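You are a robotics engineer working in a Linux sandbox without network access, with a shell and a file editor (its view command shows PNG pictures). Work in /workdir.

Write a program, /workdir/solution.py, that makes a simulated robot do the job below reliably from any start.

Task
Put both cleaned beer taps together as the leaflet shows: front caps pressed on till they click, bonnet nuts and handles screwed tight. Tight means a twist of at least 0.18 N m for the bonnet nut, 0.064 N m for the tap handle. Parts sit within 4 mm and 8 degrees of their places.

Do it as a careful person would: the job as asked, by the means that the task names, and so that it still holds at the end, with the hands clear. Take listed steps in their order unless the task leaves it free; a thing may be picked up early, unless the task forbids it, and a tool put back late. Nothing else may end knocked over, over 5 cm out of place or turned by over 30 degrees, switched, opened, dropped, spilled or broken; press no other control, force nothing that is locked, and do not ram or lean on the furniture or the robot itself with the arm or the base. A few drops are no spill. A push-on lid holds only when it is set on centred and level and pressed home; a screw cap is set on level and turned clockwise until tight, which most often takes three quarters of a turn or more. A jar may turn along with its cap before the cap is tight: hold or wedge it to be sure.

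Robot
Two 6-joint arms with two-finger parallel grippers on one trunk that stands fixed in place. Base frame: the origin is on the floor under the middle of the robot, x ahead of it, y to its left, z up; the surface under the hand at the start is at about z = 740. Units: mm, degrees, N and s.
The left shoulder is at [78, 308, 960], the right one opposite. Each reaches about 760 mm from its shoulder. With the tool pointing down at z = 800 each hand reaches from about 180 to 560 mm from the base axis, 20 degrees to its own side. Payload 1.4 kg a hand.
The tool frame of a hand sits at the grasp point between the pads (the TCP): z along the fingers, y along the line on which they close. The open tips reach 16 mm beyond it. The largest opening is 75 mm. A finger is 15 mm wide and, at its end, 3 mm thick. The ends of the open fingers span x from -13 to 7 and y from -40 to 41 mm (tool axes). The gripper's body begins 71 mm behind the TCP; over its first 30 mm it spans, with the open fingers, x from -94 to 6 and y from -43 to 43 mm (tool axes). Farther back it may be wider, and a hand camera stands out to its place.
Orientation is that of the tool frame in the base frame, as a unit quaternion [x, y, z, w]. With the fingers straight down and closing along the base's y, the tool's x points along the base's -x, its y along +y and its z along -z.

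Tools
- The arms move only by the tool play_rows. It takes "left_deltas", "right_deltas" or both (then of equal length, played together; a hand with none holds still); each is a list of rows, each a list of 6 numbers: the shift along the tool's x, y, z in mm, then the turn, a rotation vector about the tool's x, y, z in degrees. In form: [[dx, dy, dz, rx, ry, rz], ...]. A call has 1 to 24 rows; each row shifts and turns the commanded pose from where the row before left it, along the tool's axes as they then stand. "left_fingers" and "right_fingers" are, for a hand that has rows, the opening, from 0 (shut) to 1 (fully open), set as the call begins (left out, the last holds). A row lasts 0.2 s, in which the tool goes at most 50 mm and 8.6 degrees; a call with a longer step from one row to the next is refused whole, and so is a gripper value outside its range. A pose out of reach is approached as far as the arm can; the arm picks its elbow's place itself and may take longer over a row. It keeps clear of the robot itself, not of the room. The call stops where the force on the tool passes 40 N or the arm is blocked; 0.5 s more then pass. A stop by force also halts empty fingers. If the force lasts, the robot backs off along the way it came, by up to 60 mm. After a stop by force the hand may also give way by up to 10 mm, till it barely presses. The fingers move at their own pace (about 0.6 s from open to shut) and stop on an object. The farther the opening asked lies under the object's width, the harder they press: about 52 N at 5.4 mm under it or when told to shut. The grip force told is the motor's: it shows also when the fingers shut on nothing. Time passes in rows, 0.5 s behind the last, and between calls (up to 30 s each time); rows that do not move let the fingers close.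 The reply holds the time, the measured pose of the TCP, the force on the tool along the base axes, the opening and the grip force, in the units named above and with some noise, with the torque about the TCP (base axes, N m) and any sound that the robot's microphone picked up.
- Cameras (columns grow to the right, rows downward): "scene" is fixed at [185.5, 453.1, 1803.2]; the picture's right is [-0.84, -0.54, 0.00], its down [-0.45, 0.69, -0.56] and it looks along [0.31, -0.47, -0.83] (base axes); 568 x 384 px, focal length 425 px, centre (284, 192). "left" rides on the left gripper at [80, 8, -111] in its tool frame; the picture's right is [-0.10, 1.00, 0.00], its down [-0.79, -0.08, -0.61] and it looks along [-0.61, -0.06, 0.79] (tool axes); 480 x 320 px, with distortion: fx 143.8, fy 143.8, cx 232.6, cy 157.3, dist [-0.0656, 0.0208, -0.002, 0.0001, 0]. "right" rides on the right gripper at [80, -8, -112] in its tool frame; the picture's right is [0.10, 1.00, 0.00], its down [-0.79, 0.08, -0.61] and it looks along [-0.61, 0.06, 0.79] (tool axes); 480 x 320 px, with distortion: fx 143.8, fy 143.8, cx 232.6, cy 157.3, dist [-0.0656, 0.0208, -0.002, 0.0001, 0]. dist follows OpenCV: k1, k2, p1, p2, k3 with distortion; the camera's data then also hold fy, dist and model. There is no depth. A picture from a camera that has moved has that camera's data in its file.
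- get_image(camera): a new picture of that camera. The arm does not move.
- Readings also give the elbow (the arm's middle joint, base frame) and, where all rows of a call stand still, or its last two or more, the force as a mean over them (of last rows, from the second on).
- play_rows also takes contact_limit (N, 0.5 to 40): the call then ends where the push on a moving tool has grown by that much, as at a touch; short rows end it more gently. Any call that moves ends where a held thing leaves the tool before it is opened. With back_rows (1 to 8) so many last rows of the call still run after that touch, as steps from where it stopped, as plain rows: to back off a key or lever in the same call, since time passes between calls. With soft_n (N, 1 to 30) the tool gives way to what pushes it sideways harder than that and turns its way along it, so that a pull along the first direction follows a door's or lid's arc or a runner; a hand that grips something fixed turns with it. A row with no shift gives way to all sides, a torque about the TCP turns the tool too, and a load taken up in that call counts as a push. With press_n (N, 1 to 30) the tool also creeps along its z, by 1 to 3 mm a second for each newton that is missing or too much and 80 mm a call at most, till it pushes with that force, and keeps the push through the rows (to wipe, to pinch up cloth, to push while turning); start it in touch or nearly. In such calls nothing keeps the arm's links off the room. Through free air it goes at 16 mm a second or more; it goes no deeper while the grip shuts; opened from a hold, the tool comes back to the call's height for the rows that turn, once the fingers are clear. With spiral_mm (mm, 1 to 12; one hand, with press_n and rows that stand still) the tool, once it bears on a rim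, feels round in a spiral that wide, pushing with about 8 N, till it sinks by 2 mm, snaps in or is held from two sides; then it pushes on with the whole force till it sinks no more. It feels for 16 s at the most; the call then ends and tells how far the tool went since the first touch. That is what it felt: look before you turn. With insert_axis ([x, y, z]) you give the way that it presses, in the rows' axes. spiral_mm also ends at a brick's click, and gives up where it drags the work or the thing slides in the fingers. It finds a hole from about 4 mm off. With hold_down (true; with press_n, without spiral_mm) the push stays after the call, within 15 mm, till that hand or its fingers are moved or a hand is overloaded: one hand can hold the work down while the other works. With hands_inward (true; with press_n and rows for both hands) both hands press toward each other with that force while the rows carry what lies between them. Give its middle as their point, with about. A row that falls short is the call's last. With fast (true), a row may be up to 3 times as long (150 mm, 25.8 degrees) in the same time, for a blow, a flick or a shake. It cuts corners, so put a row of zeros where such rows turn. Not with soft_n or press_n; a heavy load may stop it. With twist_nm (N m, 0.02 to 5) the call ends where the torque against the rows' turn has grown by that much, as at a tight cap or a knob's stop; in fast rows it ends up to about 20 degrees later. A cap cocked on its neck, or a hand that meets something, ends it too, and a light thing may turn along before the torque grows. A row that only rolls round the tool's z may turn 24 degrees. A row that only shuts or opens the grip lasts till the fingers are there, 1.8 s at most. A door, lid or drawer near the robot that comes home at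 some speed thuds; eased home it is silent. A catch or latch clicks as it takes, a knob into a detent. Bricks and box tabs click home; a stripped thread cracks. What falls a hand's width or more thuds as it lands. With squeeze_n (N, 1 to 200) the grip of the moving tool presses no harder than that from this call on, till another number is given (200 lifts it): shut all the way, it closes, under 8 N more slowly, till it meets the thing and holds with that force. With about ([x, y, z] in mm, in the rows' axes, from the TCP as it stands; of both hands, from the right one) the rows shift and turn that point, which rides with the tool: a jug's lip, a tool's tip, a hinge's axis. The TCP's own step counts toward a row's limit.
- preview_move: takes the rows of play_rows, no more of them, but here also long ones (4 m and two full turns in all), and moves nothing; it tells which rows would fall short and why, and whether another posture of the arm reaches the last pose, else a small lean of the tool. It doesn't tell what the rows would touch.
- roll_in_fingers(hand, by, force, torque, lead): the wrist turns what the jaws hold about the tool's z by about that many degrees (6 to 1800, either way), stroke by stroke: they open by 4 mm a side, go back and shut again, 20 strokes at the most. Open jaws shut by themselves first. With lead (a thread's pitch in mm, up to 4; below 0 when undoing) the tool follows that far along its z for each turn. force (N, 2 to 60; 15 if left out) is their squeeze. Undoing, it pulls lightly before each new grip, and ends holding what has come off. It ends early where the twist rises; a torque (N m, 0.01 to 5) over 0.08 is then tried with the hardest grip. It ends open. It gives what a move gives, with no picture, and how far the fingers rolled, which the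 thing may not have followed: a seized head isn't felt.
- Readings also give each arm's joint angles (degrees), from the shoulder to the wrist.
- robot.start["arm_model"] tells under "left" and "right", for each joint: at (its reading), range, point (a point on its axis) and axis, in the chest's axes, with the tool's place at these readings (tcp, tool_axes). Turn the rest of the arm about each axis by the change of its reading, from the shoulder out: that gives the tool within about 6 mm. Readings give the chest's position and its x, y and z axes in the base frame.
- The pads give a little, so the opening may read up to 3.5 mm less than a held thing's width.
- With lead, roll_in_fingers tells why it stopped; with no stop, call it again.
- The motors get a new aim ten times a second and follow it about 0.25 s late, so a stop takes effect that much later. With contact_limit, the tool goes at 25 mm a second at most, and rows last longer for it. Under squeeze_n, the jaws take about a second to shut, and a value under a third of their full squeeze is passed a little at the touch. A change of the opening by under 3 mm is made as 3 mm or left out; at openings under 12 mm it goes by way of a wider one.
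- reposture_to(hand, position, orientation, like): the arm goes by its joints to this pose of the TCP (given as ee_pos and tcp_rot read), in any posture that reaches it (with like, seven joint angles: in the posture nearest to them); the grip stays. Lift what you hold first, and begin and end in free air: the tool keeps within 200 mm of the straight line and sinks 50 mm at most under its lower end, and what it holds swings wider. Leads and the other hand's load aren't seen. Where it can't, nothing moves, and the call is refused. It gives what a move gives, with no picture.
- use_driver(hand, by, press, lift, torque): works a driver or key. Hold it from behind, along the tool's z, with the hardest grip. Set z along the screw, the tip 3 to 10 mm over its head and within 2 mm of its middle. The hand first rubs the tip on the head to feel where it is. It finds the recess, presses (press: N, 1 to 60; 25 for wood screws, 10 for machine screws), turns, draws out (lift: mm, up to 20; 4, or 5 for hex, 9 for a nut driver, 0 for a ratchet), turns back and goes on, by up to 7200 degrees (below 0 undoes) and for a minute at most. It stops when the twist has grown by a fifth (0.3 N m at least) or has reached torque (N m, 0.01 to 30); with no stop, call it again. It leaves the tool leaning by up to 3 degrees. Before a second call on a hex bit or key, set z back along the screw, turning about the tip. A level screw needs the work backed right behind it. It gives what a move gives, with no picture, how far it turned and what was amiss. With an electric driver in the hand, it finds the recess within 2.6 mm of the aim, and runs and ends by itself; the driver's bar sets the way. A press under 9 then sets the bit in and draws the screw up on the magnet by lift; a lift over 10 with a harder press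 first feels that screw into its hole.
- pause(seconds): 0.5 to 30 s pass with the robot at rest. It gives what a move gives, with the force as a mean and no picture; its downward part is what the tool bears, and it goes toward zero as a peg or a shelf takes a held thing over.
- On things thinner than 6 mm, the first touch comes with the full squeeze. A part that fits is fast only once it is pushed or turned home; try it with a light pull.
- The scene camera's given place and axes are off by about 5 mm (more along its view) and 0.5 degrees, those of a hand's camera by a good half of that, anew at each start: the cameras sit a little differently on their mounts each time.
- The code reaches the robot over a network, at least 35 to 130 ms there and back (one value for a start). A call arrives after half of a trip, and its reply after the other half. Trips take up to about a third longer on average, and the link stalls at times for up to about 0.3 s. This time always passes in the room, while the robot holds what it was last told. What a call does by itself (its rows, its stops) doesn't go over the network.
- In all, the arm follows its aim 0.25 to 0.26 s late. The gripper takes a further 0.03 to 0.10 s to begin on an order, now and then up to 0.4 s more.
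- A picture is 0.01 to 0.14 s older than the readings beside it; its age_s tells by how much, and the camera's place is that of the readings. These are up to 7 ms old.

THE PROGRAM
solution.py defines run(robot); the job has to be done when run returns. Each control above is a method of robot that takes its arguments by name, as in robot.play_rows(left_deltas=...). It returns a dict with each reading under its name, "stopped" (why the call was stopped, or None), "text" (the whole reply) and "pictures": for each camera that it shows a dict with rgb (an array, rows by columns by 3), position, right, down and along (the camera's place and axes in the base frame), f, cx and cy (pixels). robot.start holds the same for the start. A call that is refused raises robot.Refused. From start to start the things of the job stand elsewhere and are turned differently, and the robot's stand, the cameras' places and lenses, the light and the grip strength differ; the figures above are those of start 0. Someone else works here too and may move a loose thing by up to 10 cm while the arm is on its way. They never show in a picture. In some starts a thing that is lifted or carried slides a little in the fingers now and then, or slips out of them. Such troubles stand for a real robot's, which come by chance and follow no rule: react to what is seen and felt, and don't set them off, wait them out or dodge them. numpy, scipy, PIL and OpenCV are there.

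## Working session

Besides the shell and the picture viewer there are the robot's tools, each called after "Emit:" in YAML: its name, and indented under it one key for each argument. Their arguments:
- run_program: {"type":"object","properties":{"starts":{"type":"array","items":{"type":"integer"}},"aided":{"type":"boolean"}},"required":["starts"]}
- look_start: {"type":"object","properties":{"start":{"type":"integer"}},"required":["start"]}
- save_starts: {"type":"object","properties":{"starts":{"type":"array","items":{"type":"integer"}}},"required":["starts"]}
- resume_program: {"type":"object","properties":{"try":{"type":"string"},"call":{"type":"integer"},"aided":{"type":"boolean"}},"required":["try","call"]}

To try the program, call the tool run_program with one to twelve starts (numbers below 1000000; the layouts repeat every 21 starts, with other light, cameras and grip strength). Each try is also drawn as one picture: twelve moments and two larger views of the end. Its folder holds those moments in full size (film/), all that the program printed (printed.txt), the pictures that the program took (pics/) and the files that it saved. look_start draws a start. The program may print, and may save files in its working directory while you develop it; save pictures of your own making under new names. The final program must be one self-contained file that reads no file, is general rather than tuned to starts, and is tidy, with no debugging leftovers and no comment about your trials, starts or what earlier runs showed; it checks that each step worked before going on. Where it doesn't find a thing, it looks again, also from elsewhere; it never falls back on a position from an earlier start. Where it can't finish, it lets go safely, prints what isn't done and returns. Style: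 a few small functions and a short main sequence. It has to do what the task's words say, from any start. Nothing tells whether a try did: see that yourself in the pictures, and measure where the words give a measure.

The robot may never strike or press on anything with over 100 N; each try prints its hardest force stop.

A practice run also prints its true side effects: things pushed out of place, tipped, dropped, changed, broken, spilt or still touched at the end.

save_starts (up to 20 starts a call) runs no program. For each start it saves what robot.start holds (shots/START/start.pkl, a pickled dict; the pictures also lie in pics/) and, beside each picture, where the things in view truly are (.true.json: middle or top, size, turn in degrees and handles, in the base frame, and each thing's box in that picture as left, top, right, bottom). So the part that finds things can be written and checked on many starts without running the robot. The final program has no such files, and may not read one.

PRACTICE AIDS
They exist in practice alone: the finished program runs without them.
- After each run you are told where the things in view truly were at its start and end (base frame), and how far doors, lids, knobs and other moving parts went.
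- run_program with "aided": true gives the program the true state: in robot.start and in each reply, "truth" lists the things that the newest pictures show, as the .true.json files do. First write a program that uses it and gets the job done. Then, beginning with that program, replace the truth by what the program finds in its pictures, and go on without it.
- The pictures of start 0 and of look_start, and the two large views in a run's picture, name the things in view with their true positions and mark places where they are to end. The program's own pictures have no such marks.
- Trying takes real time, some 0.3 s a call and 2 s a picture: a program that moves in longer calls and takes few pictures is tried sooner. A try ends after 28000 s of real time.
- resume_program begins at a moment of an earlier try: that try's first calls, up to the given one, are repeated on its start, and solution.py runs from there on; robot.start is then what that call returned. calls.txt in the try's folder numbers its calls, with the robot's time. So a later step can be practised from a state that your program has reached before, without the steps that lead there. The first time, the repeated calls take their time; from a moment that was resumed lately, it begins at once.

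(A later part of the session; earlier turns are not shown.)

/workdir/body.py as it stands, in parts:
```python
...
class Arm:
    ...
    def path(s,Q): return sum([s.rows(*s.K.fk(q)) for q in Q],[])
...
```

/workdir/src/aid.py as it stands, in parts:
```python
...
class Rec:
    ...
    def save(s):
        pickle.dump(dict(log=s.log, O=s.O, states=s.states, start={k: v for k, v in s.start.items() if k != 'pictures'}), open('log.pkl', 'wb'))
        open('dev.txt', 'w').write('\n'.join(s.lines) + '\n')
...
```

Emit:
run_program:
  starts: [1019,1020,1021,1022,1023,1024,1025,1026,1027,1028,1029,1030]

```text
start 1019: the program ran to its end; ended at 2102 s after 1359 calls; force stops 0; side effects: none; picture: runs/046_start1019/film.png
truly, at the start (base frame, mm): valve piston middle [375.0, 310.0, 767.0], turned -90.0 degrees; ball lever middle [445.0, 310.0, 788.0], turned -90.0 degrees; brass collar middle [399.0, 31.0, 746.0], turned 15.0 degrees; beer badge middle [517.0, 210.0, 787.0], turned -90.0 degrees; valve piston middle [375.0, -290.0, 767.0], turned -90.0 degrees; ball lever middle [445.0, -290.0, 788.0], turned -90.0 degrees; ball washer middle [415.0, -474.0, 746.0], turned 71.0 degrees; brass collar middle [284.0, -322.0, 746.0], turned 44.0 degrees; water badge middle [517.0, -390.0, 787.0], turned -90.0 degrees; front cap middle [378.0, 197.0, 763.0], turned -112.0 degrees; bonnet nut middle [451.0, 209.0, 761.0], turned 86.0 degrees; tap handle middle [528.0, 281.0, 761.0], turned -105.0 degrees; front cap middle [378.0, -374.0, 763.0], turned -108.0 degrees; bonnet nut middle [445.0, -377.0, 761.0], turned 88.0 degrees; tap handle middle [500.0, -272.0, 761.0], turned 126.0 degrees
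truly, at the end (base frame, mm): brass collar middle [505.0, 8.0, 886.0], turned -6.0 degrees; beer badge middle [560.0, 62.0, 887.0], turned -90.0 degrees; brass collar middle [505.0, -108.0, 886.0], turned 85.0 degrees; water badge middle [560.0, -163.0, 887.0], turned -91.0 degrees; front cap middle [473.0, 8.0, 840.0], turned -90.0 degrees; bonnet nut middle [505.0, 8.0, 869.0], turned 44.0 degrees; tap handle middle [505.0, 8.0, 940.0], turned -163.0 degrees; front cap middle [473.0, -108.0, 840.0], turned -90.0 degrees; bonnet nut middle [505.0, -108.0, 869.0], turned 99.0 degrees; tap handle middle [505.0, -108.0, 940.0], turned 143.0 degrees
Trouble: the piston is not at its stop

start 1020: the program ran to its end; ended at 2086 s after 1318 calls; force stops 0; side effects: none; picture: runs/046_start1020/film.png
truly, at the start (base frame, mm): valve piston middle [375.0, 310.0, 767.0], turned -90.0 degrees; ball lever middle [445.0, 310.0, 788.0], turned -90.0 degrees; brass collar middle [674.0, 248.0, 746.0], turned 92.0 degrees; beer badge middle [517.0, 210.0, 787.0], turned -90.0 degrees; valve piston middle [375.0, -290.0, 767.0], turned -90.0 degrees; ball lever middle [445.0, -290.0, 788.0], turned -90.0 degrees; ball washer middle [429.0, -174.0, 746.0], turned 48.0 degrees; brass collar middle [279.0, -182.0, 746.0], turned 164.0 degrees; water badge middle [517.0, -390.0, 787.0], turned -90.0 degrees; front cap middle [387.0, 219.0, 763.0], turned -80.0 degrees; bonnet nut middle [453.0, 224.0, 761.0], turned -76.0 degrees; tap handle middle [502.0, 319.0, 761.0], turned -126.0 degrees; front cap middle [484.0, -339.0, 763.0], turned -102.0 degrees; bonnet nut middle [436.0, -399.0, 761.0], turned -60.0 degrees; tap handle middle [517.0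, -290.0, 797.0], turned -90.0 degrees
truly, at the end (base frame, mm): brass collar middle [505.0, 8.0, 886.0], turned 63.0 degrees; beer badge middle [560.0, 62.0, 887.0], turned -90.0 degrees; brass collar middle [504.0, -109.0, 886.0], turned -146.0 degrees; water badge middle [560.0, -162.0, 887.0], turned -91.0 degrees; front cap middle [473.0, 8.0, 840.0], turned -90.0 degrees; bonnet nut middle [505.0, 8.0, 869.0], turned -125.0 degrees; tap handle middle [505.0, 7.0, 940.0], turned 163.0 degrees; front cap middle [473.0, -108.0, 840.0], turned -90.0 degrees; bonnet nut middle [505.0, -108.0, 869.0], turned -38.0 degrees; tap handle middle [505.0, -108.0, 940.0], turned -70.0 degrees

start 1021: the program ran to its end; ended at 2197 s after 1332 calls; force stops 0; side effects: none; picture: runs/046_start1021/film.png
truly, at the start (base frame, mm): valve piston middle [375.0, 360.0, 767.0], turned -90.0 degrees; ball lever middle [445.0, 360.0, 788.0], turned -90.0 degrees; ball washer middle [288.0, 178.0, 746.0], turned -141.0 degrees; brass collar middle [439.0, 4.0, 746.0], turned 142.0 degrees; beer badge middle [517.0, 260.0, 787.0], turned -90.0 degrees; valve piston middle [375.0, -240.0, 767.0], turned -90.0 degrees; ball lever middle [445.0, -240.0, 788.0], turned -90.0 degrees; brass collar middle [460.0, -471.0, 746.0], turned -83.0 degrees; water badge middle [517.0, -340.0, 787.0], turned -90.0 degrees; front cap middle [469.0, 245.0, 763.0], turned -97.0 degrees; bonnet nut middle [404.0, 251.0, 761.0], turned -92.0 degrees; tap handle middle [518.0, 324.0, 761.0], turned 28.0 degrees; front cap middle [481.0, -309.0, 763.0], turned -69.0 degrees; bonnet nut middle [384.0, -356.0, 761.0], turned -96.0 degrees; tap handle middle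 [517.0, -240.0, 797.0], turned -90.0 degrees
truly, at the end (base frame, mm): brass collar middle [505.0, 58.0, 886.0], turned 142.0 degrees; beer badge middle [560.0, 112.0, 887.0], turned -90.0 degrees; brass collar middle [505.0, -58.0, 886.0], turned -22.0 degrees; water badge middle [560.0, -112.0, 887.0], turned -90.0 degrees; front cap middle [473.0, 58.0, 840.0], turned -90.0 degrees; bonnet nut middle [505.0, 58.0, 869.0], turned -130.0 degrees; tap handle middle [505.0, 58.0, 940.0], turned -153.0 degrees; front cap middle [473.0, -58.0, 840.0], turned -90.0 degrees; bonnet nut middle [505.0, -58.0, 869.0], turned -56.0 degrees; tap handle middle [505.0, -58.0, 940.0], turned -72.0 degrees
Trouble: the piston is not at its stop
Trouble: a pose is out of reach

start 1022: the program ran to its end; ended at 1943 s after 1242 calls; force stops 0; side effects: none; picture: runs/046_start1022/film.png
truly, at the start (base frame, mm): valve piston middle [375.0, 310.0, 767.0], turned -90.0 degrees; ball lever middle [445.0, 310.0, 788.0], turned -90.0 degrees; ball washer middle [413.0, 4.0, 746.0], turned 91.0 degrees; brass collar middle [432.0, 419.0, 746.0], turned 77.0 degrees; beer badge middle [517.0, 210.0, 787.0], turned -90.0 degrees; valve piston middle [375.0, -290.0, 767.0], turned -90.0 degrees; ball lever middle [445.0, -290.0, 788.0], turned -90.0 degrees; ball washer middle [432.0, -167.0, 746.0], turned -36.0 degrees; brass collar middle [407.0, -127.0, 746.0], turned -19.0 degrees; water badge middle [517.0, -390.0, 787.0], turned -90.0 degrees; front cap middle [414.0, 215.0, 763.0], turned -118.0 degrees; bonnet nut middle [473.0, 201.0, 761.0], turned -85.0 degrees; tap handle middle [522.0, 280.0, 761.0], turned -164.0 degrees;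 front cap middle [358.0, -363.0, 763.0], turned -92.0 degrees; bonnet nut middle [447.0, -399.0, 761.0], turned -49.0 degrees; tap handle middle [517.0, -290.0, 797.0], turned -90.0 degrees
truly, at the end (base frame, mm): brass collar middle [505.0, 8.0, 886.0], turned 26.0 degrees; beer badge middle [560.0, 62.0, 887.0], turned -90.0 degrees; brass collar middle [505.0, -108.0, 886.0], turned -19.0 degrees; water badge middle [560.0, -162.0, 887.0], turned -90.0 degrees; front cap middle [473.0, 8.0, 840.0], turned -90.0 degrees; bonnet nut middle [505.0, 8.0, 869.0], turned -120.0 degrees; tap handle middle [505.0, 8.0, 940.0], turned 169.0 degrees; front cap middle [473.0, -108.0, 840.0], turned -90.0 degrees; bonnet nut middle [505.0, -108.0, 869.0], turned -36.0 degrees; tap handle middle [505.0, -108.0, 940.0], turned -71.0 degrees

start 1023: the program ran to its end; ended at 2183 s after 1364 calls; force stops 0; side effects: none; picture: runs/046_start1023/film.png
truly, at the start (base frame, mm): valve piston middle [425.0, 360.0, 767.0], turned -90.0 degrees; ball lever middle [495.0, 360.0, 788.0], turned -90.0 degrees; ball washer middle [501.0, -148.0, 746.0], turned 135.0 degrees; brass collar middle [426.0, 104.0, 746.0], turned 3.0 degrees; beer badge middle [567.0, 260.0, 787.0], turned -90.0 degrees; valve piston middle [425.0, -240.0, 767.0], turned -90.0 degrees; ball lever middle [495.0, -240.0, 788.0], turned -90.0 degrees; ball washer middle [316.0, -311.0, 746.0], turned 164.0 degrees; brass collar middle [618.0, -391.0, 751.0], turned 127.0 degrees; water badge middle [567.0, -340.0, 787.0], turned -90.0 degrees; front cap middle [482.0, 313.0, 763.0], turned -80.0 degrees; bonnet nut middle [504.0, 248.0, 761.0], turned -93.0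 degrees; tap handle middle [590.0, 334.0, 761.0], turned -65.0 degrees; front cap middle [413.0, -333.0, 763.0], turned -75.0 degrees; bonnet nut middle [482.0, -320.0, 761.0], turned -116.0 degrees; tap handle middle [562.0, -278.0, 761.0], turned -62.0 degrees
truly, at the end (base frame, mm): brass collar middle [555.0, 58.0, 886.0], turned 4.0 degrees; beer badge middle [610.0, 111.0, 887.0], turned -91.0 degrees; brass collar middle [555.0, -58.0, 886.0], turned 155.0 degrees; water badge middle [610.0, -112.0, 887.0], turned -90.0 degrees; front cap middle [523.0, 58.0, 840.0], turned -90.0 degrees; bonnet nut middle [555.0, 58.0, 869.0], turned -128.0 degrees; tap handle middle [555.0, 58.0, 940.0], turned 77.0 degrees; front cap middle [523.0, -58.0, 840.0], turned -90.0 degrees; bonnet nut middle [555.0, -58.0, 869.0], turned -103.0 degrees; tap handle middle [555.0, -58.0, 940.0], turned 144.0 degrees
Trouble: stopped in row 6 (left hand): the held thing left the tool; the commanded pose is now the measured one

start 1024: the program ran to its end; ended at 2074 s after 1341 calls; force stops 0; side effects: none; picture: runs/046_start1024/film.png
truly, at the start (base frame, mm): valve piston middle [375.0, 310.0, 767.0], turned -90.0 degrees; ball lever middle [445.0, 310.0, 788.0], turned -90.0 degrees; brass collar middle [369.0, 43.0, 746.0], turned 7.0 degrees; beer badge middle [517.0, 210.0, 787.0], turned -90.0 degrees; valve piston middle [375.0, -290.0, 767.0], turned -90.0 degrees; ball lever middle [445.0, -290.0, 788.0], turned -90.0 degrees; brass collar middle [513.0, -447.0, 756.0], turned 170.0 degrees; water badge middle [517.0, -390.0, 787.0], turned -90.0 degrees; front cap middle [375.0, 220.0, 763.0], turned -82.0 degrees;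 bonnet nut middle [457.0, 180.0, 761.0], turned 1.0 degrees; tap handle middle [500.0, 300.0, 761.0], turned 100.0 degrees; front cap middle [408.0, -341.0, 763.0], turned -91.0 degrees; bonnet nut middle [389.0, -404.0, 761.0], turned -105.0 degrees; tap handle middle [514.0, -333.0, 761.0], turned 142.0 degrees
truly, at the end (base frame, mm): brass collar middle [505.0, 8.0, 886.0], turned -20.0 degrees; beer badge middle [560.0, 62.0, 887.0], turned -89.0 degrees; brass collar middle [505.0, -108.0, 886.0], turned -170.0 degrees; water badge middle [560.0, -162.0, 887.0], turned -90.0 degrees; front cap middle [473.0, 8.0, 840.0], turned -90.0 degrees; bonnet nut middle [505.0, 8.0, 869.0], turned -28.0 degrees; tap handle middle [505.0, 8.0, 940.0], turned 151.0 degrees; front cap middle [473.0, -108.0, 840.0], turned -90.0 degrees; bonnet nut middle [505.0, -108.0, 869.0], turned -86.0 degrees; tap handle middle [505.0, -108.0, 940.0], turned 170.0 degrees

start 1025: the program ran to its end; ended at 2468 s after 1447 calls; force stops 0; side effects: none; picture: runs/046_start1025/film.png
truly, at the start (base frame, mm): valve piston middle [425.0, 210.0, 767.0], turned -90.0 degrees; ball lever middle [495.0, 210.0, 788.0], turned -90.0 degrees; ball washer middle [523.0, 102.0, 756.0], turned -31.0 degrees; brass collar middle [441.0, -217.0, 746.0], turned -148.0 degrees; beer badge middle [567.0, 110.0, 787.0], turned -90.0 degrees; valve piston middle [425.0, -390.0, 767.0], turned -90.0 degrees; ball lever middle [495.0, -390.0, 788.0], turned -90.0 degrees; ball washer middle [450.0, -588.0, 746.0], turned 114.0 degrees; brass collar middle [475.0, -91.0, 746.0], turned 11.0 degrees; water badge middle [567.0, -490.0, 787.0], turned -90.0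 degrees; front cap middle [431.0, 116.0, 763.0], turned -96.0 degrees; bonnet nut middle [495.0, 151.0, 761.0], turned -29.0 degrees; tap handle middle [567.0, 210.0, 797.0], turned -90.0 degrees; front cap middle [477.0, -504.0, 763.0], turned -74.0 degrees; bonnet nut middle [497.0, -450.0, 761.0], turned -103.0 degrees; tap handle middle [567.0, -390.0, 797.0], turned -90.0 degrees
truly, at the end (base frame, mm): brass collar middle [554.0, -208.0, 886.0], turned -149.0 degrees; beer badge middle [610.0, -38.0, 887.0], turned -90.0 degrees; brass collar middle [554.0, -92.0, 886.0], turned 4.0 degrees; water badge middle [610.0, -262.0, 887.0], turned -90.0 degrees; front cap middle [523.0, -208.0, 840.0], turned -90.0 degrees; bonnet nut middle [555.0, -92.0, 869.0], turned -65.0 degrees; tap handle middle [555.0, -92.0, 940.0], turned -120.0 degrees; front cap middle [523.0, -92.0, 840.0], turned -90.0 degrees; bonnet nut middle [555.0, -208.0, 869.0], turned -88.0 degrees; tap handle middle [555.0, -208.0, 940.0], turned -69.0 degrees
Trouble: the front cap is not where it was

start 1026: the program ran to its end; ended at 2197 s after 1350 calls; force stops 0; side effects: none; picture: runs/046_start1026/film.png
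truly, at the start (base frame, mm): valve piston middle [375.0, 410.0, 767.0], turned -91.0 degrees; ball lever middle [445.0, 410.0, 788.0], turned -90.0 degrees; ball washer middle [288.0, 302.0, 746.0], turned 132.0 degrees; beer badge middle [517.0, 310.0, 787.0], turned -90.0 degrees; valve piston middle [375.0, -190.0, 767.0], turned -90.0 degrees; ball lever middle [445.0, -190.0, 788.0], turned -90.0 degrees; ball washer middle [312.0, 115.0, 746.0], turned 176.0 degrees; brass collar middle [424.0, -55.0, 746.0], turned -2.0 degrees; water badge middle [517.0, -290.0, 787.0], turned -90.0 degrees; front cap middle [358.0, 380.0, 760.0], turned -164.0 degrees; bonnet nut middle [455.0, 347.0, 761.0], turned 141.0 degrees; tap handle middle [517.0, 410.0, 797.0], turned -90.0 degrees; front cap middle [376.0, -283.0, 763.0], turned -75.0 degrees; bonnet nut middle [465.0, -248.0, 761.0], turned -32.0 degrees; tap handle middle [517.0, -190.0, 797.0], turned -90.0 degrees
truly, at the end (base frame, mm): brass collar middle [505.0, -8.0, 886.0], turned -179.0 degrees; beer badge middle [560.0, 162.0, 887.0], turned -90.0 degrees; brass collar middle [504.0, 108.0, 886.0], turned 18.0 degrees; water badge middle [560.0, -62.0, 887.0], turned -91.0 degrees; front cap middle [473.0, 108.0, 840.0], turned 90.0 degrees; bonnet nut middle [505.0, 108.0, 869.0], turned 103.0 degrees; tap handle middle [505.0, 108.0, 940.0], turned -122.0 degrees; front cap middle [473.0, -8.0, 840.0], turned -90.0 degrees; bonnet nut middle [505.0, -8.0, 869.0], turned -33.0 degrees; tap handle middle [505.0, -8.0, 940.0], turned -71.0 degrees

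start 1027: the program ran to its end; ended at 2737 s after 1675 calls; force stops 0; side effects: none; picture: runs/046_start1027/film.png
truly, at the start (base frame, mm): valve piston middle [375.0, 359.0, 767.0], turned -69.0 degrees; ball lever middle [445.0, 360.0, 788.0], turned -90.0 degrees; ball washer middle [307.0, 52.0, 746.0], turned 107.0 degrees; brass collar middle [427.0, 147.0, 746.0], turned -158.0 degrees; beer badge middle [517.0, 260.0, 787.0], turned -90.0 degrees; valve piston middle [375.0, -240.0, 767.0], turned -90.0 degrees; ball lever middle [445.0, -240.0, 788.0], turned -90.0 degrees; ball washer middle [477.0, 12.0, 748.0], turned -90.0 degrees; brass collar middle [317.0, -113.0, 746.0], turned -104.0 degrees; water badge middle [517.0, -340.0, 787.0], turned -90.0 degrees; front cap middle [393.0, 249.0, 763.0], turned -91.0 degrees; bonnet nut middle [455.0, 288.0, 761.0], turned -116.0 degrees; tap handle middle [517.0, 360.0, 797.0], turned -90.0 degrees; front cap middle [393.0, -299.0, 768.0], turned -83.0 degrees; bonnet nut middle [442.0, -349.0, 761.0], turned -91.0 degrees; tap handle middle [539.0, -271.0, 761.0], turned -109.0 degrees
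truly, at the end (base frame, mm): brass collar middle [504.0, 58.0, 886.0], turned -168.0 degrees; beer badge middle [560.0, 112.0, 887.0], turned -90.0 degrees; brass collar middle [505.0, -58.0, 886.0], turned -75.0 degrees; water badge middle [560.0, -112.0, 887.0], turned -91.0 degrees; front cap middle [473.0, 58.0, 840.0], turned -90.0 degrees; bonnet nut middle [505.0, 58.0, 869.0], turned -166.0 degrees; tap handle middle [505.0, 58.0, 940.0], turned -132.0 degrees; front cap middle [473.0, -58.0, 840.0], turned -90.0 degrees; bonnet nut middle [505.0, -58.0, 869.0], turned -69.0 degrees; tap handle middle [505.0, -58.0, 940.0], turned -178.0 degrees
Trouble: the ball washer is not where it was
Trouble: the piston does not go on
Trouble: the piston is not at its stop

start 1028: the program ran to its end; ended at 2644 s after 1531 calls; force stops 0; side effects: none; picture: runs/046_start1028/film.png
truly, at the start (base frame, mm): valve piston middle [626.0, 25.0, 767.0], turned -135.0 degrees; ball lever middle [675.0, -25.0, 788.0], turned -135.0 degrees; ball washer middle [341.0, -157.0, 746.0], turned 83.0 degrees; brass collar middle [497.0, -404.0, 752.0], turned -25.0 degrees; beer badge middle [655.0, -146.0, 787.0], turned -135.0 degrees; valve piston middle [202.0, -400.0, 767.0], turned -135.0 degrees; ball lever middle [251.0, -449.0, 788.0], turned -135.0 degrees; ball washer middle [371.0, -251.0, 746.0], turned -71.0 degrees; brass collar middle [277.0, -285.0, 746.0], turned -1.0 degrees; water badge middle [231.0, -571.0, 787.0], turned -135.0 degrees; front cap middle [550.0, -54.0, 763.0], turned -141.0 degrees; bonnet nut middle [617.0, -67.0, 761.0], turned -116.0 degrees; tap handle middle [726.0, -76.0, 797.0], turned -135.0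 degrees; front cap middle [214.0, -477.0, 763.0], turned -132.0 degrees; bonnet nut middle [190.0, -545.0, 761.0], turned -128.0 degrees; tap handle middle [308.0, -523.0, 761.0], turned -7.0 degrees
truly, at the end (base frame, mm): ball lever middle [422.0, -363.0, 870.0], turned -135.0 degrees; brass collar middle [503.0, -281.0, 886.0], turned 85.0 degrees; beer badge middle [581.0, -281.0, 887.0], turned -135.0 degrees; valve piston middle [419.0, -360.0, 839.0], turned -135.0 degrees; ball washer middle [422.0, -362.0, 870.0], turned -105.0 degrees; brass collar middle [422.0, -362.0, 886.0], turned 49.0 degrees; water badge middle [423.0, -440.0, 887.0], turned -136.0 degrees; front cap middle [482.0, -258.0, 840.0], turned -135.0 degrees; bonnet nut middle [504.0, -281.0, 869.0], turned -154.0 degrees; tap handle middle [504.0, -281.0, 940.0], turned -145.0 degrees; front cap middle [400.0, -340.0, 840.0], turned -135.0 degrees; bonnet nut middle [422.0, -363.0, 869.0], turned -136.0 degrees; tap handle middle [422.0, -363.0, 940.0], turned 103.0 degrees; leaflet middle [440.0, -688.0, 873.0], turned -139.0 degrees
Trouble: the piston is not at its stop
Trouble: the piston is not at its stop
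Trouble: stopped in row 24 (right hand): the held thing left the tool; the commanded pose is now the measured one

start 1029: the program ran to its end; ended at 2500 s after 1519 calls; force stops 0; side effects: none; picture: runs/046_start1029/film.png
truly, at the start (base frame, mm): valve piston middle [425.0, 260.0, 767.0], turned -90.0 degrees; ball lever middle [495.0, 260.0, 788.0], turned -90.0 degrees; brass collar middle [399.0, 56.0, 746.0], turned -64.0 degrees; beer badge middle [567.0, 160.0, 787.0], turned -90.0 degrees; valve piston middle [425.0, -340.0, 767.0], turned -90.0 degrees; ball lever middle [495.0, -340.0, 788.0], turned -90.0 degrees; brass collar middle [415.0, -527.0, 746.0], turned -25.0 degrees; water badge middle [567.0, -440.0, 787.0], turned -90.0 degrees; front cap middle [446.0, 134.0, 763.0], turned -105.0 degrees; bonnet nut middle [520.0, 188.0, 761.0], turned -57.0 degrees; tap handle middle [567.0, 260.0, 797.0], turned -90.0 degrees; front cap middle [478.0, -395.0, 763.0], turned -74.0 degrees; bonnet nut middle [499.0, -456.0, 761.0], turned -151.0 degrees; tap handle middle [583.0, -319.0, 761.0], turned 31.0 degrees
truly, at the end (base frame, mm): brass collar middle [555.0, -42.0, 886.0], turned -74.0 degrees; beer badge middle [610.0, 12.0, 887.0], turned -91.0 degrees; brass collar middle [555.0, -158.0, 886.0], turned 26.0 degrees; water badge middle [610.0, -212.0, 887.0], turned -91.0 degrees; front cap middle [523.0, -42.0, 840.0], turned -90.0 degrees; bonnet nut middle [555.0, -42.0, 869.0], turned -97.0 degrees; tap handle middle [555.0, -42.0, 940.0], turned -120.0 degrees; front cap middle [523.0, -158.0, 840.0], turned -90.0 degrees; bonnet nut middle [555.0, -158.0, 869.0], turned -132.0 degrees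; tap handle middle [555.0, -158.0, 940.0], turned 122.0 degrees
Trouble: the piston does not go on

start 1030: the program ran to its end; ended at 1440 s after 858 calls; force stops 0; side effects: none; picture: runs/046_start1030/film.png
truly, at the start (base frame, mm): valve piston middle [375.0, 410.0, 767.0], turned -90.0 degrees; ball lever middle [445.0, 410.0, 788.0], turned -90.0 degrees; ball washer middle [507.0, 464.0, 746.0], turned 47.0 degrees; brass collar middle [416.0, 85.0, 746.0], turned 18.0 degrees; beer badge middle [517.0, 310.0, 787.0], turned -90.0 degrees; valve piston middle [375.0, -190.0, 767.0], turned -90.0 degrees; ball lever middle [445.0, -190.0, 788.0], turned -90.0 degrees; ball washer middle [382.0, -304.0, 756.0], turned 84.0 degrees; brass collar middle [488.0, -78.0, 749.0], turned -104.0 degrees; water badge middle [517.0, -290.0, 787.0], turned -90.0 degrees; front cap middle [379.0, 302.0, 763.0], turned -81.0 degrees; bonnet nut middle [471.0, 300.0, 761.0], turned -76.0 degrees; tap handle middle [506.0, 385.0, 761.0], turned -19.0 degrees; front cap middle [358.0, -226.0, 763.0], turned -84.0 degrees; bonnet nut middle [446.0, -259.0, 761.0], turned -142.0 degrees; tap handle middle [517.0, -190.0, 797.0], turned -90.0 degrees
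truly, at the end (base frame, mm): brass collar middle [386.0, 150.0, 746.0], turned 20.0 degrees; beer badge middle [517.0, 310.0, 787.0], turned -90.0 degrees; valve piston middle [444.0, -9.0, 745.0], turned -88.0 degrees; ball lever middle [445.0, -190.0, 788.0], turned -90.0 degrees; ball washer middle [382.0, -304.0, 756.0], turned 84.0 degrees; brass collar middle [505.0, 108.0, 886.0], turned -132.0 degrees; water badge middle [517.0, -290.0, 787.0], turned -90.0 degrees; front cap middle [473.0, 108.0, 840.0], turned -90.0 degrees; bonnet nut middle [505.0, 108.0, 869.0], turned -123.0 degrees; tap handle middle [505.0, 108.0, 940.0], turned 94.0 degrees; front cap middle [358.0, -226.0, 763.0], turned -84.0 degrees; bonnet nut middle [446.0, -259.0, 761.0], turned -142.0 degrees; tap handle middle [517.0, -190.0, 797.0], turned -90.0 degrees
Trouble: the brass collar is not where it was
Trouble: the piston is not at its stop
Trouble: the piston is not at its stop
Trouble: the piston is not at its stop
Trouble: the piston is not at its stop
Trouble: the piston is not at its stop
Trouble: the piston is not at its stop
Trouble: the piston is not at its stop
Trouble: the piston is not at its stop
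Trouble: the piston is not at its stop
Not done: right piston, right front cap, right ball lever, right ball washer, right bonnet nut, right brass collar, right tap handle, left beer badge, right water badge
```

```bash
cd /workdir; cmp solution.py old/solution16.py && echo same; wc solution.py; ls runs | tail -15; cat runs/046_start1030/printed.txt | tail -40
```

```text
same
 1726 11493 86417 solution.py
045_start360
045_start361
045_start83
046_start1019
046_start1020
046_start1021
046_start1022
046_start1023
046_start1024
046_start1025
046_start1026
046_start1027
046_start1028
046_start1029
046_start1030
Trouble: the brass collar is not where it was
Trouble: the piston is not at its stop
Trouble: the piston is not at its stop
Trouble: the piston is not at its stop
Trouble: the piston is not at its stop
Trouble: the piston is not at its stop
Trouble: the piston is not at its stop
Trouble: the piston is not at its stop
Trouble: the piston is not at its stop
Trouble: the piston is not at its stop
Not done: right piston, right front cap, right ball lever, right ball washer, right bonnet nut, right brass collar, right tap handle, left beer badge, right water badge
```

View /workdir/runs/046_start1030/film.png

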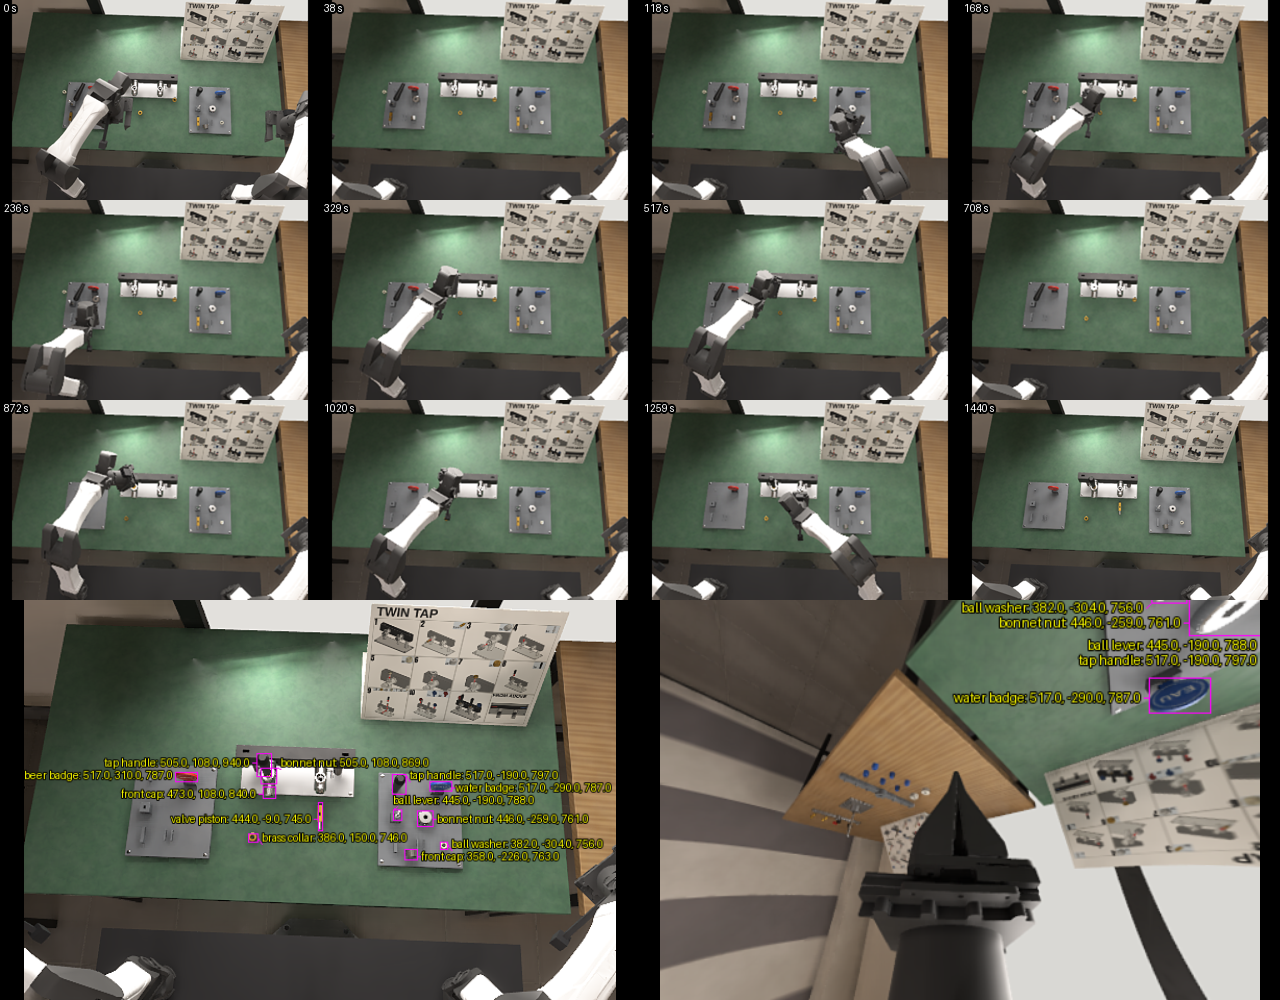

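```bash
cd /workdir; ls runs/046_start1030 runs/046_start1030/film; ls runs/046_start1030/pics | grep png | tail -50 | tr '\n' ' '; echo; wc -l runs/046_start1030/calls.txt; awk '{print substr($0,1,190)}' runs/046_start1030/calls.txt | tail -330 | head -150
```

```text
runs/046_start1030:
calls.txt
film
film.png
pics
printed.txt
solution.py

runs/046_start1030/film:
00_0s.png
01_38s.png
02_118s.png
03_168s.png
04_236s.png
05_329s.png
06_517s.png
07_708s.png
08_872s.png
09_1020s.png
10_1259s.png
11_1440s.png
699_left.png 704_right.png 707_right.png 710_right.png 717_right.png 721_right.png 725_right.png 729_right.png 735_right.png 738_right.png 740_right.png 746_right.png 749_right.png 753_right.png 760_right.png 763_right.png 768_right.png 774_right.png 777_right.png 781_right.png 787_right.png 790_right.png 795_right.png 803_right.png 808_right.png 810_right.png 816_right.png 820_right.png 823_right.png 829_right.png 832_right.png 834_right.png 841_right.png 845_right.png 847_right.png 853_right.png 857_right.png 859_right.png 865_right.png 869_right.png 871_right.png 877_right.png 883_right.png 885_right.png 892_right.png 896_right.png 898_right.png 904_right.png 908_right.png 910_right.png 
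858 runs/046_start1030/calls.txt
529 914.8 s play_rows
530 918.5 s play_rows
531 919.7 s play_rows
532 920.5 s reposture_to
533 922.0 s play_rows
534 923.4 s play_rows
535 924.9 s play_rows
536 926.3 s play_rows
537 927.7 s play_rows
538 928.8 s play_rows
539 932.5 s play_rows
540 933.3 s reposture_to
541 934.9 s play_rows
542 936.4 s play_rows
543 937.8 s play_rows
544 939.3 s play_rows
545 940.7 s play_rows
546 941.7 s play_rows
547 945.4 s play_rows
548 946.6 s play_rows
549 947.5 s reposture_to
550 949.1 s play_rows
551 950.5 s play_rows
552 952.2 s play_rows
553 953.6 s play_rows
554 955.0 s play_rows
555 956.1 s play_rows
556 959.7 s play_rows
557 960.6 s reposture_to
558 962.0 s play_rows
559 963.4 s play_rows
560 964.9 s play_rows
561 966.5 s play_rows
562 968.0 s play_rows
563 969.0 s play_rows
564 972.6 s play_rows
565 973.9 s play_rows
566 974.7 s reposture_to
567 976.1 s play_rows
568 977.5 s play_rows
569 979.0 s play_rows
570 980.4 s play_rows
571 981.8 s play_rows
572 982.8 s play_rows
573 986.5 s play_rows
574 987.3 s reposture_to
575 988.7 s play_rows
576 990.2 s play_rows
577 991.6 s play_rows
578 993.0 s play_rows
579 994.5 s play_rows
580 995.5 s play_rows
581 999.2 s play_rows
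582 1000.4 s play_rows
583 1001.2 s reposture_to
584 1002.7 s play_rows
585 1004.1 s play_rows
586 1005.6 s play_rows
587 1007.0 s play_rows
588 1008.5 s play_rows
589 1009.5 s play_rows
590 1013.2 s play_rows
591 1014.4 s play_rows
592 1015.6 s play_rows
593 1016.4 s reposture_to
594 1018.0 s play_rows
595 1019.6 s play_rows
596 1021.0 s play_rows
597 1022.5 s play_rows
598 1023.9 s play_rows
599 1025.0 s play_rows
600 1028.6 s play_rows
601 1029.5 s reposture_to
602 1030.9 s play_rows
603 1032.3 s play_rows
604 1033.8 s play_rows
605 1035.2 s play_rows
606 1036.6 s play_rows
607 1037.6 s play_rows
608 1041.4 s play_rows
609 1042.6 s play_rows
610 1043.5 s reposture_to
611 1044.9 s play_rows
612 1046.3 s play_rows
613 1047.7 s play_rows
614 1049.2 s play_rows
615 1050.6 s play_rows
616 1051.6 s play_rows
617 1055.5 s play_rows
618 1056.3 s reposture_to
619 1057.7 s play_rows
620 1059.2 s play_rows
621 1060.6 s play_rows
622 1062.0 s play_rows
623 1063.5 s play_rows
624 1064.5 s play_rows
625 1068.1 s play_rows
626 1069.4 s play_rows
627 1070.6 s play_rows
628 1071.5 s reposture_to
629 1072.9 s play_rows
630 1074.4 s play_rows
631 1075.8 s play_rows
632 1077.2 s play_rows
633 1078.7 s play_rows
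634 1079.7 s play_rows
635 1083.4 s play_rows
636 1084.2 s reposture_to
637 1085.7 s play_rows
638 1087.1 s play_rows
639 1088.8 s play_rows
640 1089.6 s reposture_to
641 1090.6 s play_rows
642 1093.1 s play_rows
643 1093.2 s get_image
644 1097.0 s play_rows
645 1097.1 s get_image
646 1098.4 s play_rows
647 1103.9 s play_rows
648 1105.7 s play_rows
649 1109.8 s play_rows
650 1109.9 s get_image
651 1112.0 s play_rows
652 1113.2 s play_rows
653 1113.4 s get_image
654 1115.2 s play_rows
655 1116.5 s play_rows
656 1116.6 s get_image
657 1117.9 s play_rows
658 1119.1 s play_rows
659 1120.3 s play_rows
660 1121.6 s play_rows
661 1122.8 s play_rows
662 1124.0 s play_rows
663 1124.1 s get_image
664 1125.0 s reposture_to
665 1127.0 s play_rows
666 1130.1 s play_rows
667 1130.2 s get_image
668 1131.1 s reposture_to
669 1133.4 s play_rows
670 1133.5 s get_image
671 1135.2 s play_rows
672 1136.4 s play_rows
673 1137.7 s play_rows
674 1137.8 s get_image
675 1143.5 s play_rows
676 1148.8 s play_rows
677 1151.0 s play_rows
678 1153.4 s play_rows
```

```bash
cd /workdir; grep -n "def " src/job.py; sed -n '/^def push_home/,/^def [a-z_]*(/p' src/job.py; sed -n '/^def put_on/,/^def [a-z_]*(/p' src/job.py; sed -n '/^def run/,$p' src/job.py
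```

```text
8:def grasp(arm, width, squeeze=200):
14:def let_go(arm):
24:def draw_out(bench, part):
41:def pick(bench, part, plan):
77:def placing_held(bench, arm, target):
81:def put_down(bench, arm, spots):
96:def lay_aside(bench, arm, side):
100:def take_stock(bench):
110:def make_room(bench):
126:def fetch(bench, seat):
144:def aim(bench, arm, goal, tip):
157:def reached(arm, seat, depth):
163:def feel_for_slot(bench, arm, seat, mouth):
175:def insert(bench, arm, seat):
180:    def hand(*key):
204:def press_cap(arm):
221:def check(bench, arm, part, pose):
238:def put_on(bench, seat):
251:def push_home(bench, seat):
253:    def finger(x):
272:def screw(bench, seat):
301:def clear_hand(bench, arm):
307:def recover(bench):
321:def attempt(bench, action, *target):
334:def leaflet():
342:def run(robot):
def push_home(bench, seat):
    """Pushes the piston to its stop with the shut fingers."""
    def finger(x):
        return tool((x, seat.side * TAP_Y, BORE_Z - 10), 0, 40) @ frame(-FINGER_TIP)

    arm = min(bench.arms.values(), key=lambda arm: awkward(bench, arm, np.array([finger(-85), finger(-42)]), 0, seat.part).sum())
    bench.travel(arm, finger(-88))
    bench.look(arm)
    arm.fingers(0)
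    arm.note_exit(-X, 0)
    for start, goal, tolerance in ((-75, -52, (3, 1, 2)), (-52, -22, (20, 1.5, 4))):
        arm.settle(finger(start), tolerance, FINGER_TIP, 4)
        bench.look(arm)
        arm.line(finger(goal), 4)
    end = apply(arm.pose, FINGER_TIP)[0]
    arm.withdraw()
    if abs(end + 39) > 3.5:
        raise Trouble("the piston is not at its stop")
    seat.part.pose, seat.part.fitted = seat.pose(27), True


def screw(bench, seat):
def put_on(bench, seat):
    arm = fetch(bench, seat)
    part = seat.part = arm.held
    part.misses += 1  # so that a failure is followed by a new grip
    if not insert(bench, arm, seat):
        raise Trouble(f"the {part.kind.name} does not go on")
    if seat.kind is CAP:
        press_cap(arm)
    let_go(arm)
    if seat.kind is not PISTON:
        check(bench, arm, part, seat.pose())


def push_home(bench, seat):
def run(robot):
    bench, steps = Bench(robot), leaflet()
    attempt(bench, make_room)
    while steps and attempt(bench, *steps[0]):
        steps.pop(0)
    if steps:
        print("Not done:", ", ".join(dict.fromkeys(seat.name for _, seat in steps)))
    for arm in sorted(bench.arms.values(), key=lambda arm: not arm.held):
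        attempt(bench, clear_hand, arm)
```

```bash
cd /workdir; sed -n '100,250p;300,341p' src/job.py; grep -n "get_image" runs/046_start1030/calls.txt | tail -75 | head -45 | tr '\n' ';'; ls runs/046_start1030/pics | grep png | tail -75 | tr '\n' ' '
python3 - <<'E'
from PIL import Image, ImageDraw
import glob,os
fs=sorted(glob.glob('runs/046_start1030/pics/*_right.png'))
fs=[f for f in fs if 700<=int(os.path.basename(f)[:3])<=812]
print(len(fs))
W,H=360,240
im=Image.new('RGB',(W*5,H*((len(fs)+4)//5)))
for i,f in enumerate(fs):
    p=Image.open(f).convert('RGB').crop((112,70,352,230)).resize((W,H),Image.LANCZOS)
    ImageDraw.Draw(p).text((3,3),os.path.basename(f),fill='yellow')
    im.paste(p,(i%5*W,i//5*H))
im.save('m1030.png')
E
```

```text
def take_stock(bench):
    """Looks the bench over, more than once if parts are missing."""
    for _ in range(3):
        bench.survey()
        for part in [part for part in bench.parts if part.support < .42]:
            bench.inspect(part)
        if len(bench.parts) == len(STOCK):
            return


def make_room(bench):
    """Moves the parts that the built taps would hem in."""
    for arm in bench.arms.values():
        if arm.held:
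            lay_aside(bench, arm, arm.side)
    if bench.stale:
        take_stock(bench)
    for part in cramped(bench):
        bench.inspect(part)
        if not part.sure:
            raise Trouble(f"the {part.kind.name} is not where it seemed to be")
        plan = best_plan(bench, part, part.pose, free_spots(bench, part, LEFT))
        pick(bench, part, plan)
        lay_aside(bench, plan.arm, LEFT)


def fetch(bench, seat):
    """Gets a part for the seat into a hand, by way of the table if it lies badly; gives the arm."""
    for _ in range(5):
        arm = next((arm for arm in bench.arms.values() if arm.held), None)
        if arm is None:
            part = bench.choose(seat.kind, seat.side)
            plan = plan_fetch(bench, part, seat)
            pick(bench, part, plan)
            if plan.target is not seat:
                lay_aside(bench, plan.arm, seat.side)
                continue
            arm = plan.arm
        if arm.held.kind is seat.kind and not arm.held.misses and placing_held(bench, arm, seat)[0] < np.inf:
            return arm
        lay_aside(bench, arm, seat.side)
    raise Trouble(f"no good grip on the {seat.kind.name}")


def aim(bench, arm, goal, tip):
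    """Steers the held part by sight until its tip is where it is in the goal pose."""
    part, tolerance = arm.held, .7 + .7 * abs(goal[:3, 2])
    for _ in range(3):
        bench.watch(arm)
        error = abs(step_to(goal @ frame(tip), part.pose @ frame(tip)))
        if (error < np.r_[tolerance * 1.3, 2.5, 2.5, 2.5]).all():
            return
        if error[:3].max() > 3.5:
            arm.line(goal @ inv(part.in_hand), 4)
        arm.settle(goal @ inv(part.in_hand), tolerance, apply(part.in_hand, tip), 2)


def reached(arm, seat, depth):
    """Whether the held part's leading end is this deep in the seat's mouth."""
    end = local(seat.mouth, apply(arm.pose @ arm.held.in_hand, -Z * seat.face))
    return -end[2] > depth and norm(end[:2]) < 4.5


def feel_for_slot(bench, arm, seat, mouth):
    """Turns the lever to and fro on the piston until its flat foot sinks into the slot; gives the mouth, turned with it."""
    mouths, hand = mouth @ [spin(Z * angle) for angle in np.r_[15:90:15, 90:-91:-15]], seat.offer(inv(arm.held.in_hand), 7)
    for turned in mouths[awkward(bench, arm, mouths @ hand, arm.width, arm.held) < 40]:
        if reached(arm, seat, 4):
            break
        bench.look(arm)
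        arm.line(turned @ hand, 14)
        mouth = turned
    return mouth


def insert(bench, arm, seat):
    """Feels the held part into its mouth and brings it to its depth; tells whether it went."""
    part, lever, rows = arm.held, seat.kind is LEVER, np.arange(1, 46)
    mouth, entry = placing_held(bench, arm, seat)[1], 7 if lever else min(seat.depth + 4, 13)

    def hand(*key):
        return mouth @ seat.offer(inv(part.in_hand), *key)

    for n, (aside, across) in enumerate(SEARCH[:2] if lever else SEARCH):
        leaning = seat.aside + aside, across, seat.lean
        bench.travel(arm, hand(-seat.lift, *leaning))
        bench.watch(arm)
        arm.rest()
        arm.note_exit(mouth[:3, 2], 0)
        arm.line(hand(-6, *leaning), 8)
        aim(bench, arm, hand(-3.5, *leaning) @ part.in_hand, -Z * seat.face)
        keys = [(-3.5, *leaning), (0, *leaning), (7, aside, across, seat.lean), (entry, 0, 0, 0)]
        keys = between(keys, np.interp(rows, (0, 5, 31, 45), range(4)))
        keys[:, 2] += seat.sway * (-1) ** n * np.interp(rows, (3, 27, 39), (.4, 1, 0)) * np.sin(rows * np.pi / 6)
        arm.follow([hand(*key) for key in keys])
        if lever:
            mouth = feel_for_slot(bench, arm, seat, mouth)
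        if reached(arm, seat, 3) and seat.depth > 7:
            arm.line(hand(seat.depth + 4 * (seat.kind is not PISTON)), 4)
        if reached(arm, seat, max(seat.depth - 4, 4.2 - n / 4)):
            return True
    return False


def press_cap(arm):
    """Presses harder and harder until the cap clicks and stays on; the soft wrist passes on a hard push only along the hand."""
    q, tip, along = arm.q, arm.held.in_hand[:3, 3], arm.pose[:3, 2]
    arm.snapped, force = False, np.zeros(3)
    for push in range(3, 32, 4):
        last, force = force, 11 * X + push * along
        arm.play([q + arm.bearing(q, f, tip) for f in between([last, force], (.3, .7, 1, 1, 1))])
        if arm.snapped:
            arm.play([q + arm.bearing(q, f, tip) for f in np.linspace(force, 0, 6)])
            arm.rest()
            arm.fingers(CAP.width + 4)
            if arm.snapped:
                return
            grasp(arm, CAP.width)
    raise Trouble("the front cap does not click")


def check(bench, arm, part, pose):
    """Makes sure by a picture, and by more from elsewhere if in doubt, that the part sits in this pose."""
    part.pose, part.fitted, pictures = pose, False, []
    for view in [None] + NEAR_VIEWS:
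        if view is None or bench.glance(arm, part.place, 130 + part.kind.half, *view):
            pictures.append(bench.look(arm, part))
            match = Match(pictures, part.kind.shape, pose, np.diag(np.r_[.5 + 3.5 * abs(pose[:3, 2] * Z), 1, 1, .01]))
            if match.support > .25 and (-2.8 if part.kind in BADGES else -9) < match.step[2] < 2.8:
                part.fitted = True
                return
    if match.support > .25:
        part.pose, part.sure = match.pose, match.step[2] > 0
    elif part in bench.parts:
        bench.forget(part)
    raise Trouble(f"the {part.kind.name} does not sit at its place")


def put_on(bench, seat):
    arm = fetch(bench, seat)
    part = seat.part = arm.held
    part.misses += 1  # so that a failure is followed by a new grip
    if not insert(bench, arm, seat):
        raise Trouble(f"the {part.kind.name} does not go on")
    if seat.kind is CAP:
        press_cap(arm)
    let_go(arm)
    if seat.kind is not PISTON:
        check(bench, arm, part, seat.pose())



def clear_hand(bench, arm):
    if arm.held:
        lay_aside(bench, arm, arm.side)
    bench.route(arm, arm.aside)


def recover(bench):
    """Gets the hands out of tight places after a trouble, and gives up a part that has slipped out."""
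    for arm in bench.arms.values():
        arm.rest()
        if arm.held:
            arm.fingers(0)
        if arm.held and arm.width < 3:
            bench.forget(arm.held)
            arm.held, bench.stale = None, True
        if arm.exit and not arm.held:
            arm.fingers(arm.width + PLAY)
        arm.withdraw()


def attempt(bench, action, *target):
    """Tries a step several times; tells whether it worked."""
    for _ in range(9):
        try:
            action(bench, *target)
            return True
        except (Trouble, ValueError) as trouble:
            print("Trouble:", trouble)
            with contextlib.suppress(Trouble):
                recover(bench)
    return False


def leaflet():
    """The steps in their order: the left tap, the right tap, the badges."""
    tap = [(PISTON, push_home), (CAP,), (LEVER,), (WASHER,), (NUT, screw), (COLLAR,), (HANDLE, screw)]
    parts = [(Seat(kind, side), after) for side in (LEFT, RIGHT) for kind, *after in tap]
    parts += [(Seat(BEER, LEFT), []), (Seat(WATER, RIGHT), [])]
    return [(action, seat) for seat, after in parts for action in (put_on, *after)]


409:409 696.8 s get_image;417:417 713.1 s get_image;419:419 716.2 s get_image;421:421 718.4 s get_image;427:427 737.7 s get_image;429:429 739.9 s get_image;431:431 742.0 s get_image;435:435 745.6 s get_image;439:439 752.9 s get_image;442:442 756.1 s get_image;445:445 758.8 s get_image;452:452 776.9 s get_image;455:455 782.5 s get_image;457:457 786.2 s get_image;459:459 789.7 s get_image;462:462 795.6 s get_image;464:464 797.8 s get_image;466:466 799.9 s get_image;473:473 807.4 s get_image;478:478 819.5 s get_image;481:481 822.1 s get_image;487:487 837.5 s get_image;493:493 861.0 s get_image;495:495 863.2 s get_image;643:643 1093.2 s get_image;645:645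 1097.1 s get_image;650:650 1109.9 s get_image;653:653 1113.4 s get_image;656:656 1116.6 s get_image;663:663 1124.1 s get_image;667:667 1130.2 s get_image;670:670 1133.5 s get_image;674:674 1137.8 s get_image;680:680 1155.4 s get_image;683:683 1158.5 s get_image;685:685 1159.9 s get_image;691:691 1177.6 s get_image;694:694 1180.6 s get_image;698:698 1184.5 s get_image;704:704 1202.0 s get_image;707:707 1205.1 s get_image;712:712 1210.2 s get_image;718:718 1227.9 s get_image;721:721 1230.9 s get_image;725:725 1234.8 s get_image;454_left.png 463_right.png 465_right.png 467_right.png 473_left.png 475_left.png 477_left.png 482_left.png 486_left.png 489_left.png 492_left.png 499_left.png 502_left.png 505_left.png 507_left.png 510_left.png 512_left.png 514_left.png 521_left.png 526_left.png 529_left.png 536_left.png 542_left.png 544_left.png 697_left.png 699_left.png 704_right.png 707_right.png 710_right.png 717_right.png 721_right.png 725_right.png 729_right.png 735_right.png 738_right.png 740_right.png 746_right.png 749_right.png 753_right.png 760_right.png 763_right.png 768_right.png 774_right.png 777_right.png 781_right.png 787_right.png 790_right.png 795_right.png 803_right.png 808_right.png 810_right.png 816_right.png 820_right.png 823_right.png 829_right.png 832_right.png 834_right.png 841_right.png 845_right.png 847_right.png 853_right.png 857_right.png 859_right.png 865_right.png 869_right.png 871_right.png 877_right.png 883_right.png 885_right.png 892_right.png 896_right.png 898_right.png 904_right.png 908_right.png 910_right.png 25
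```

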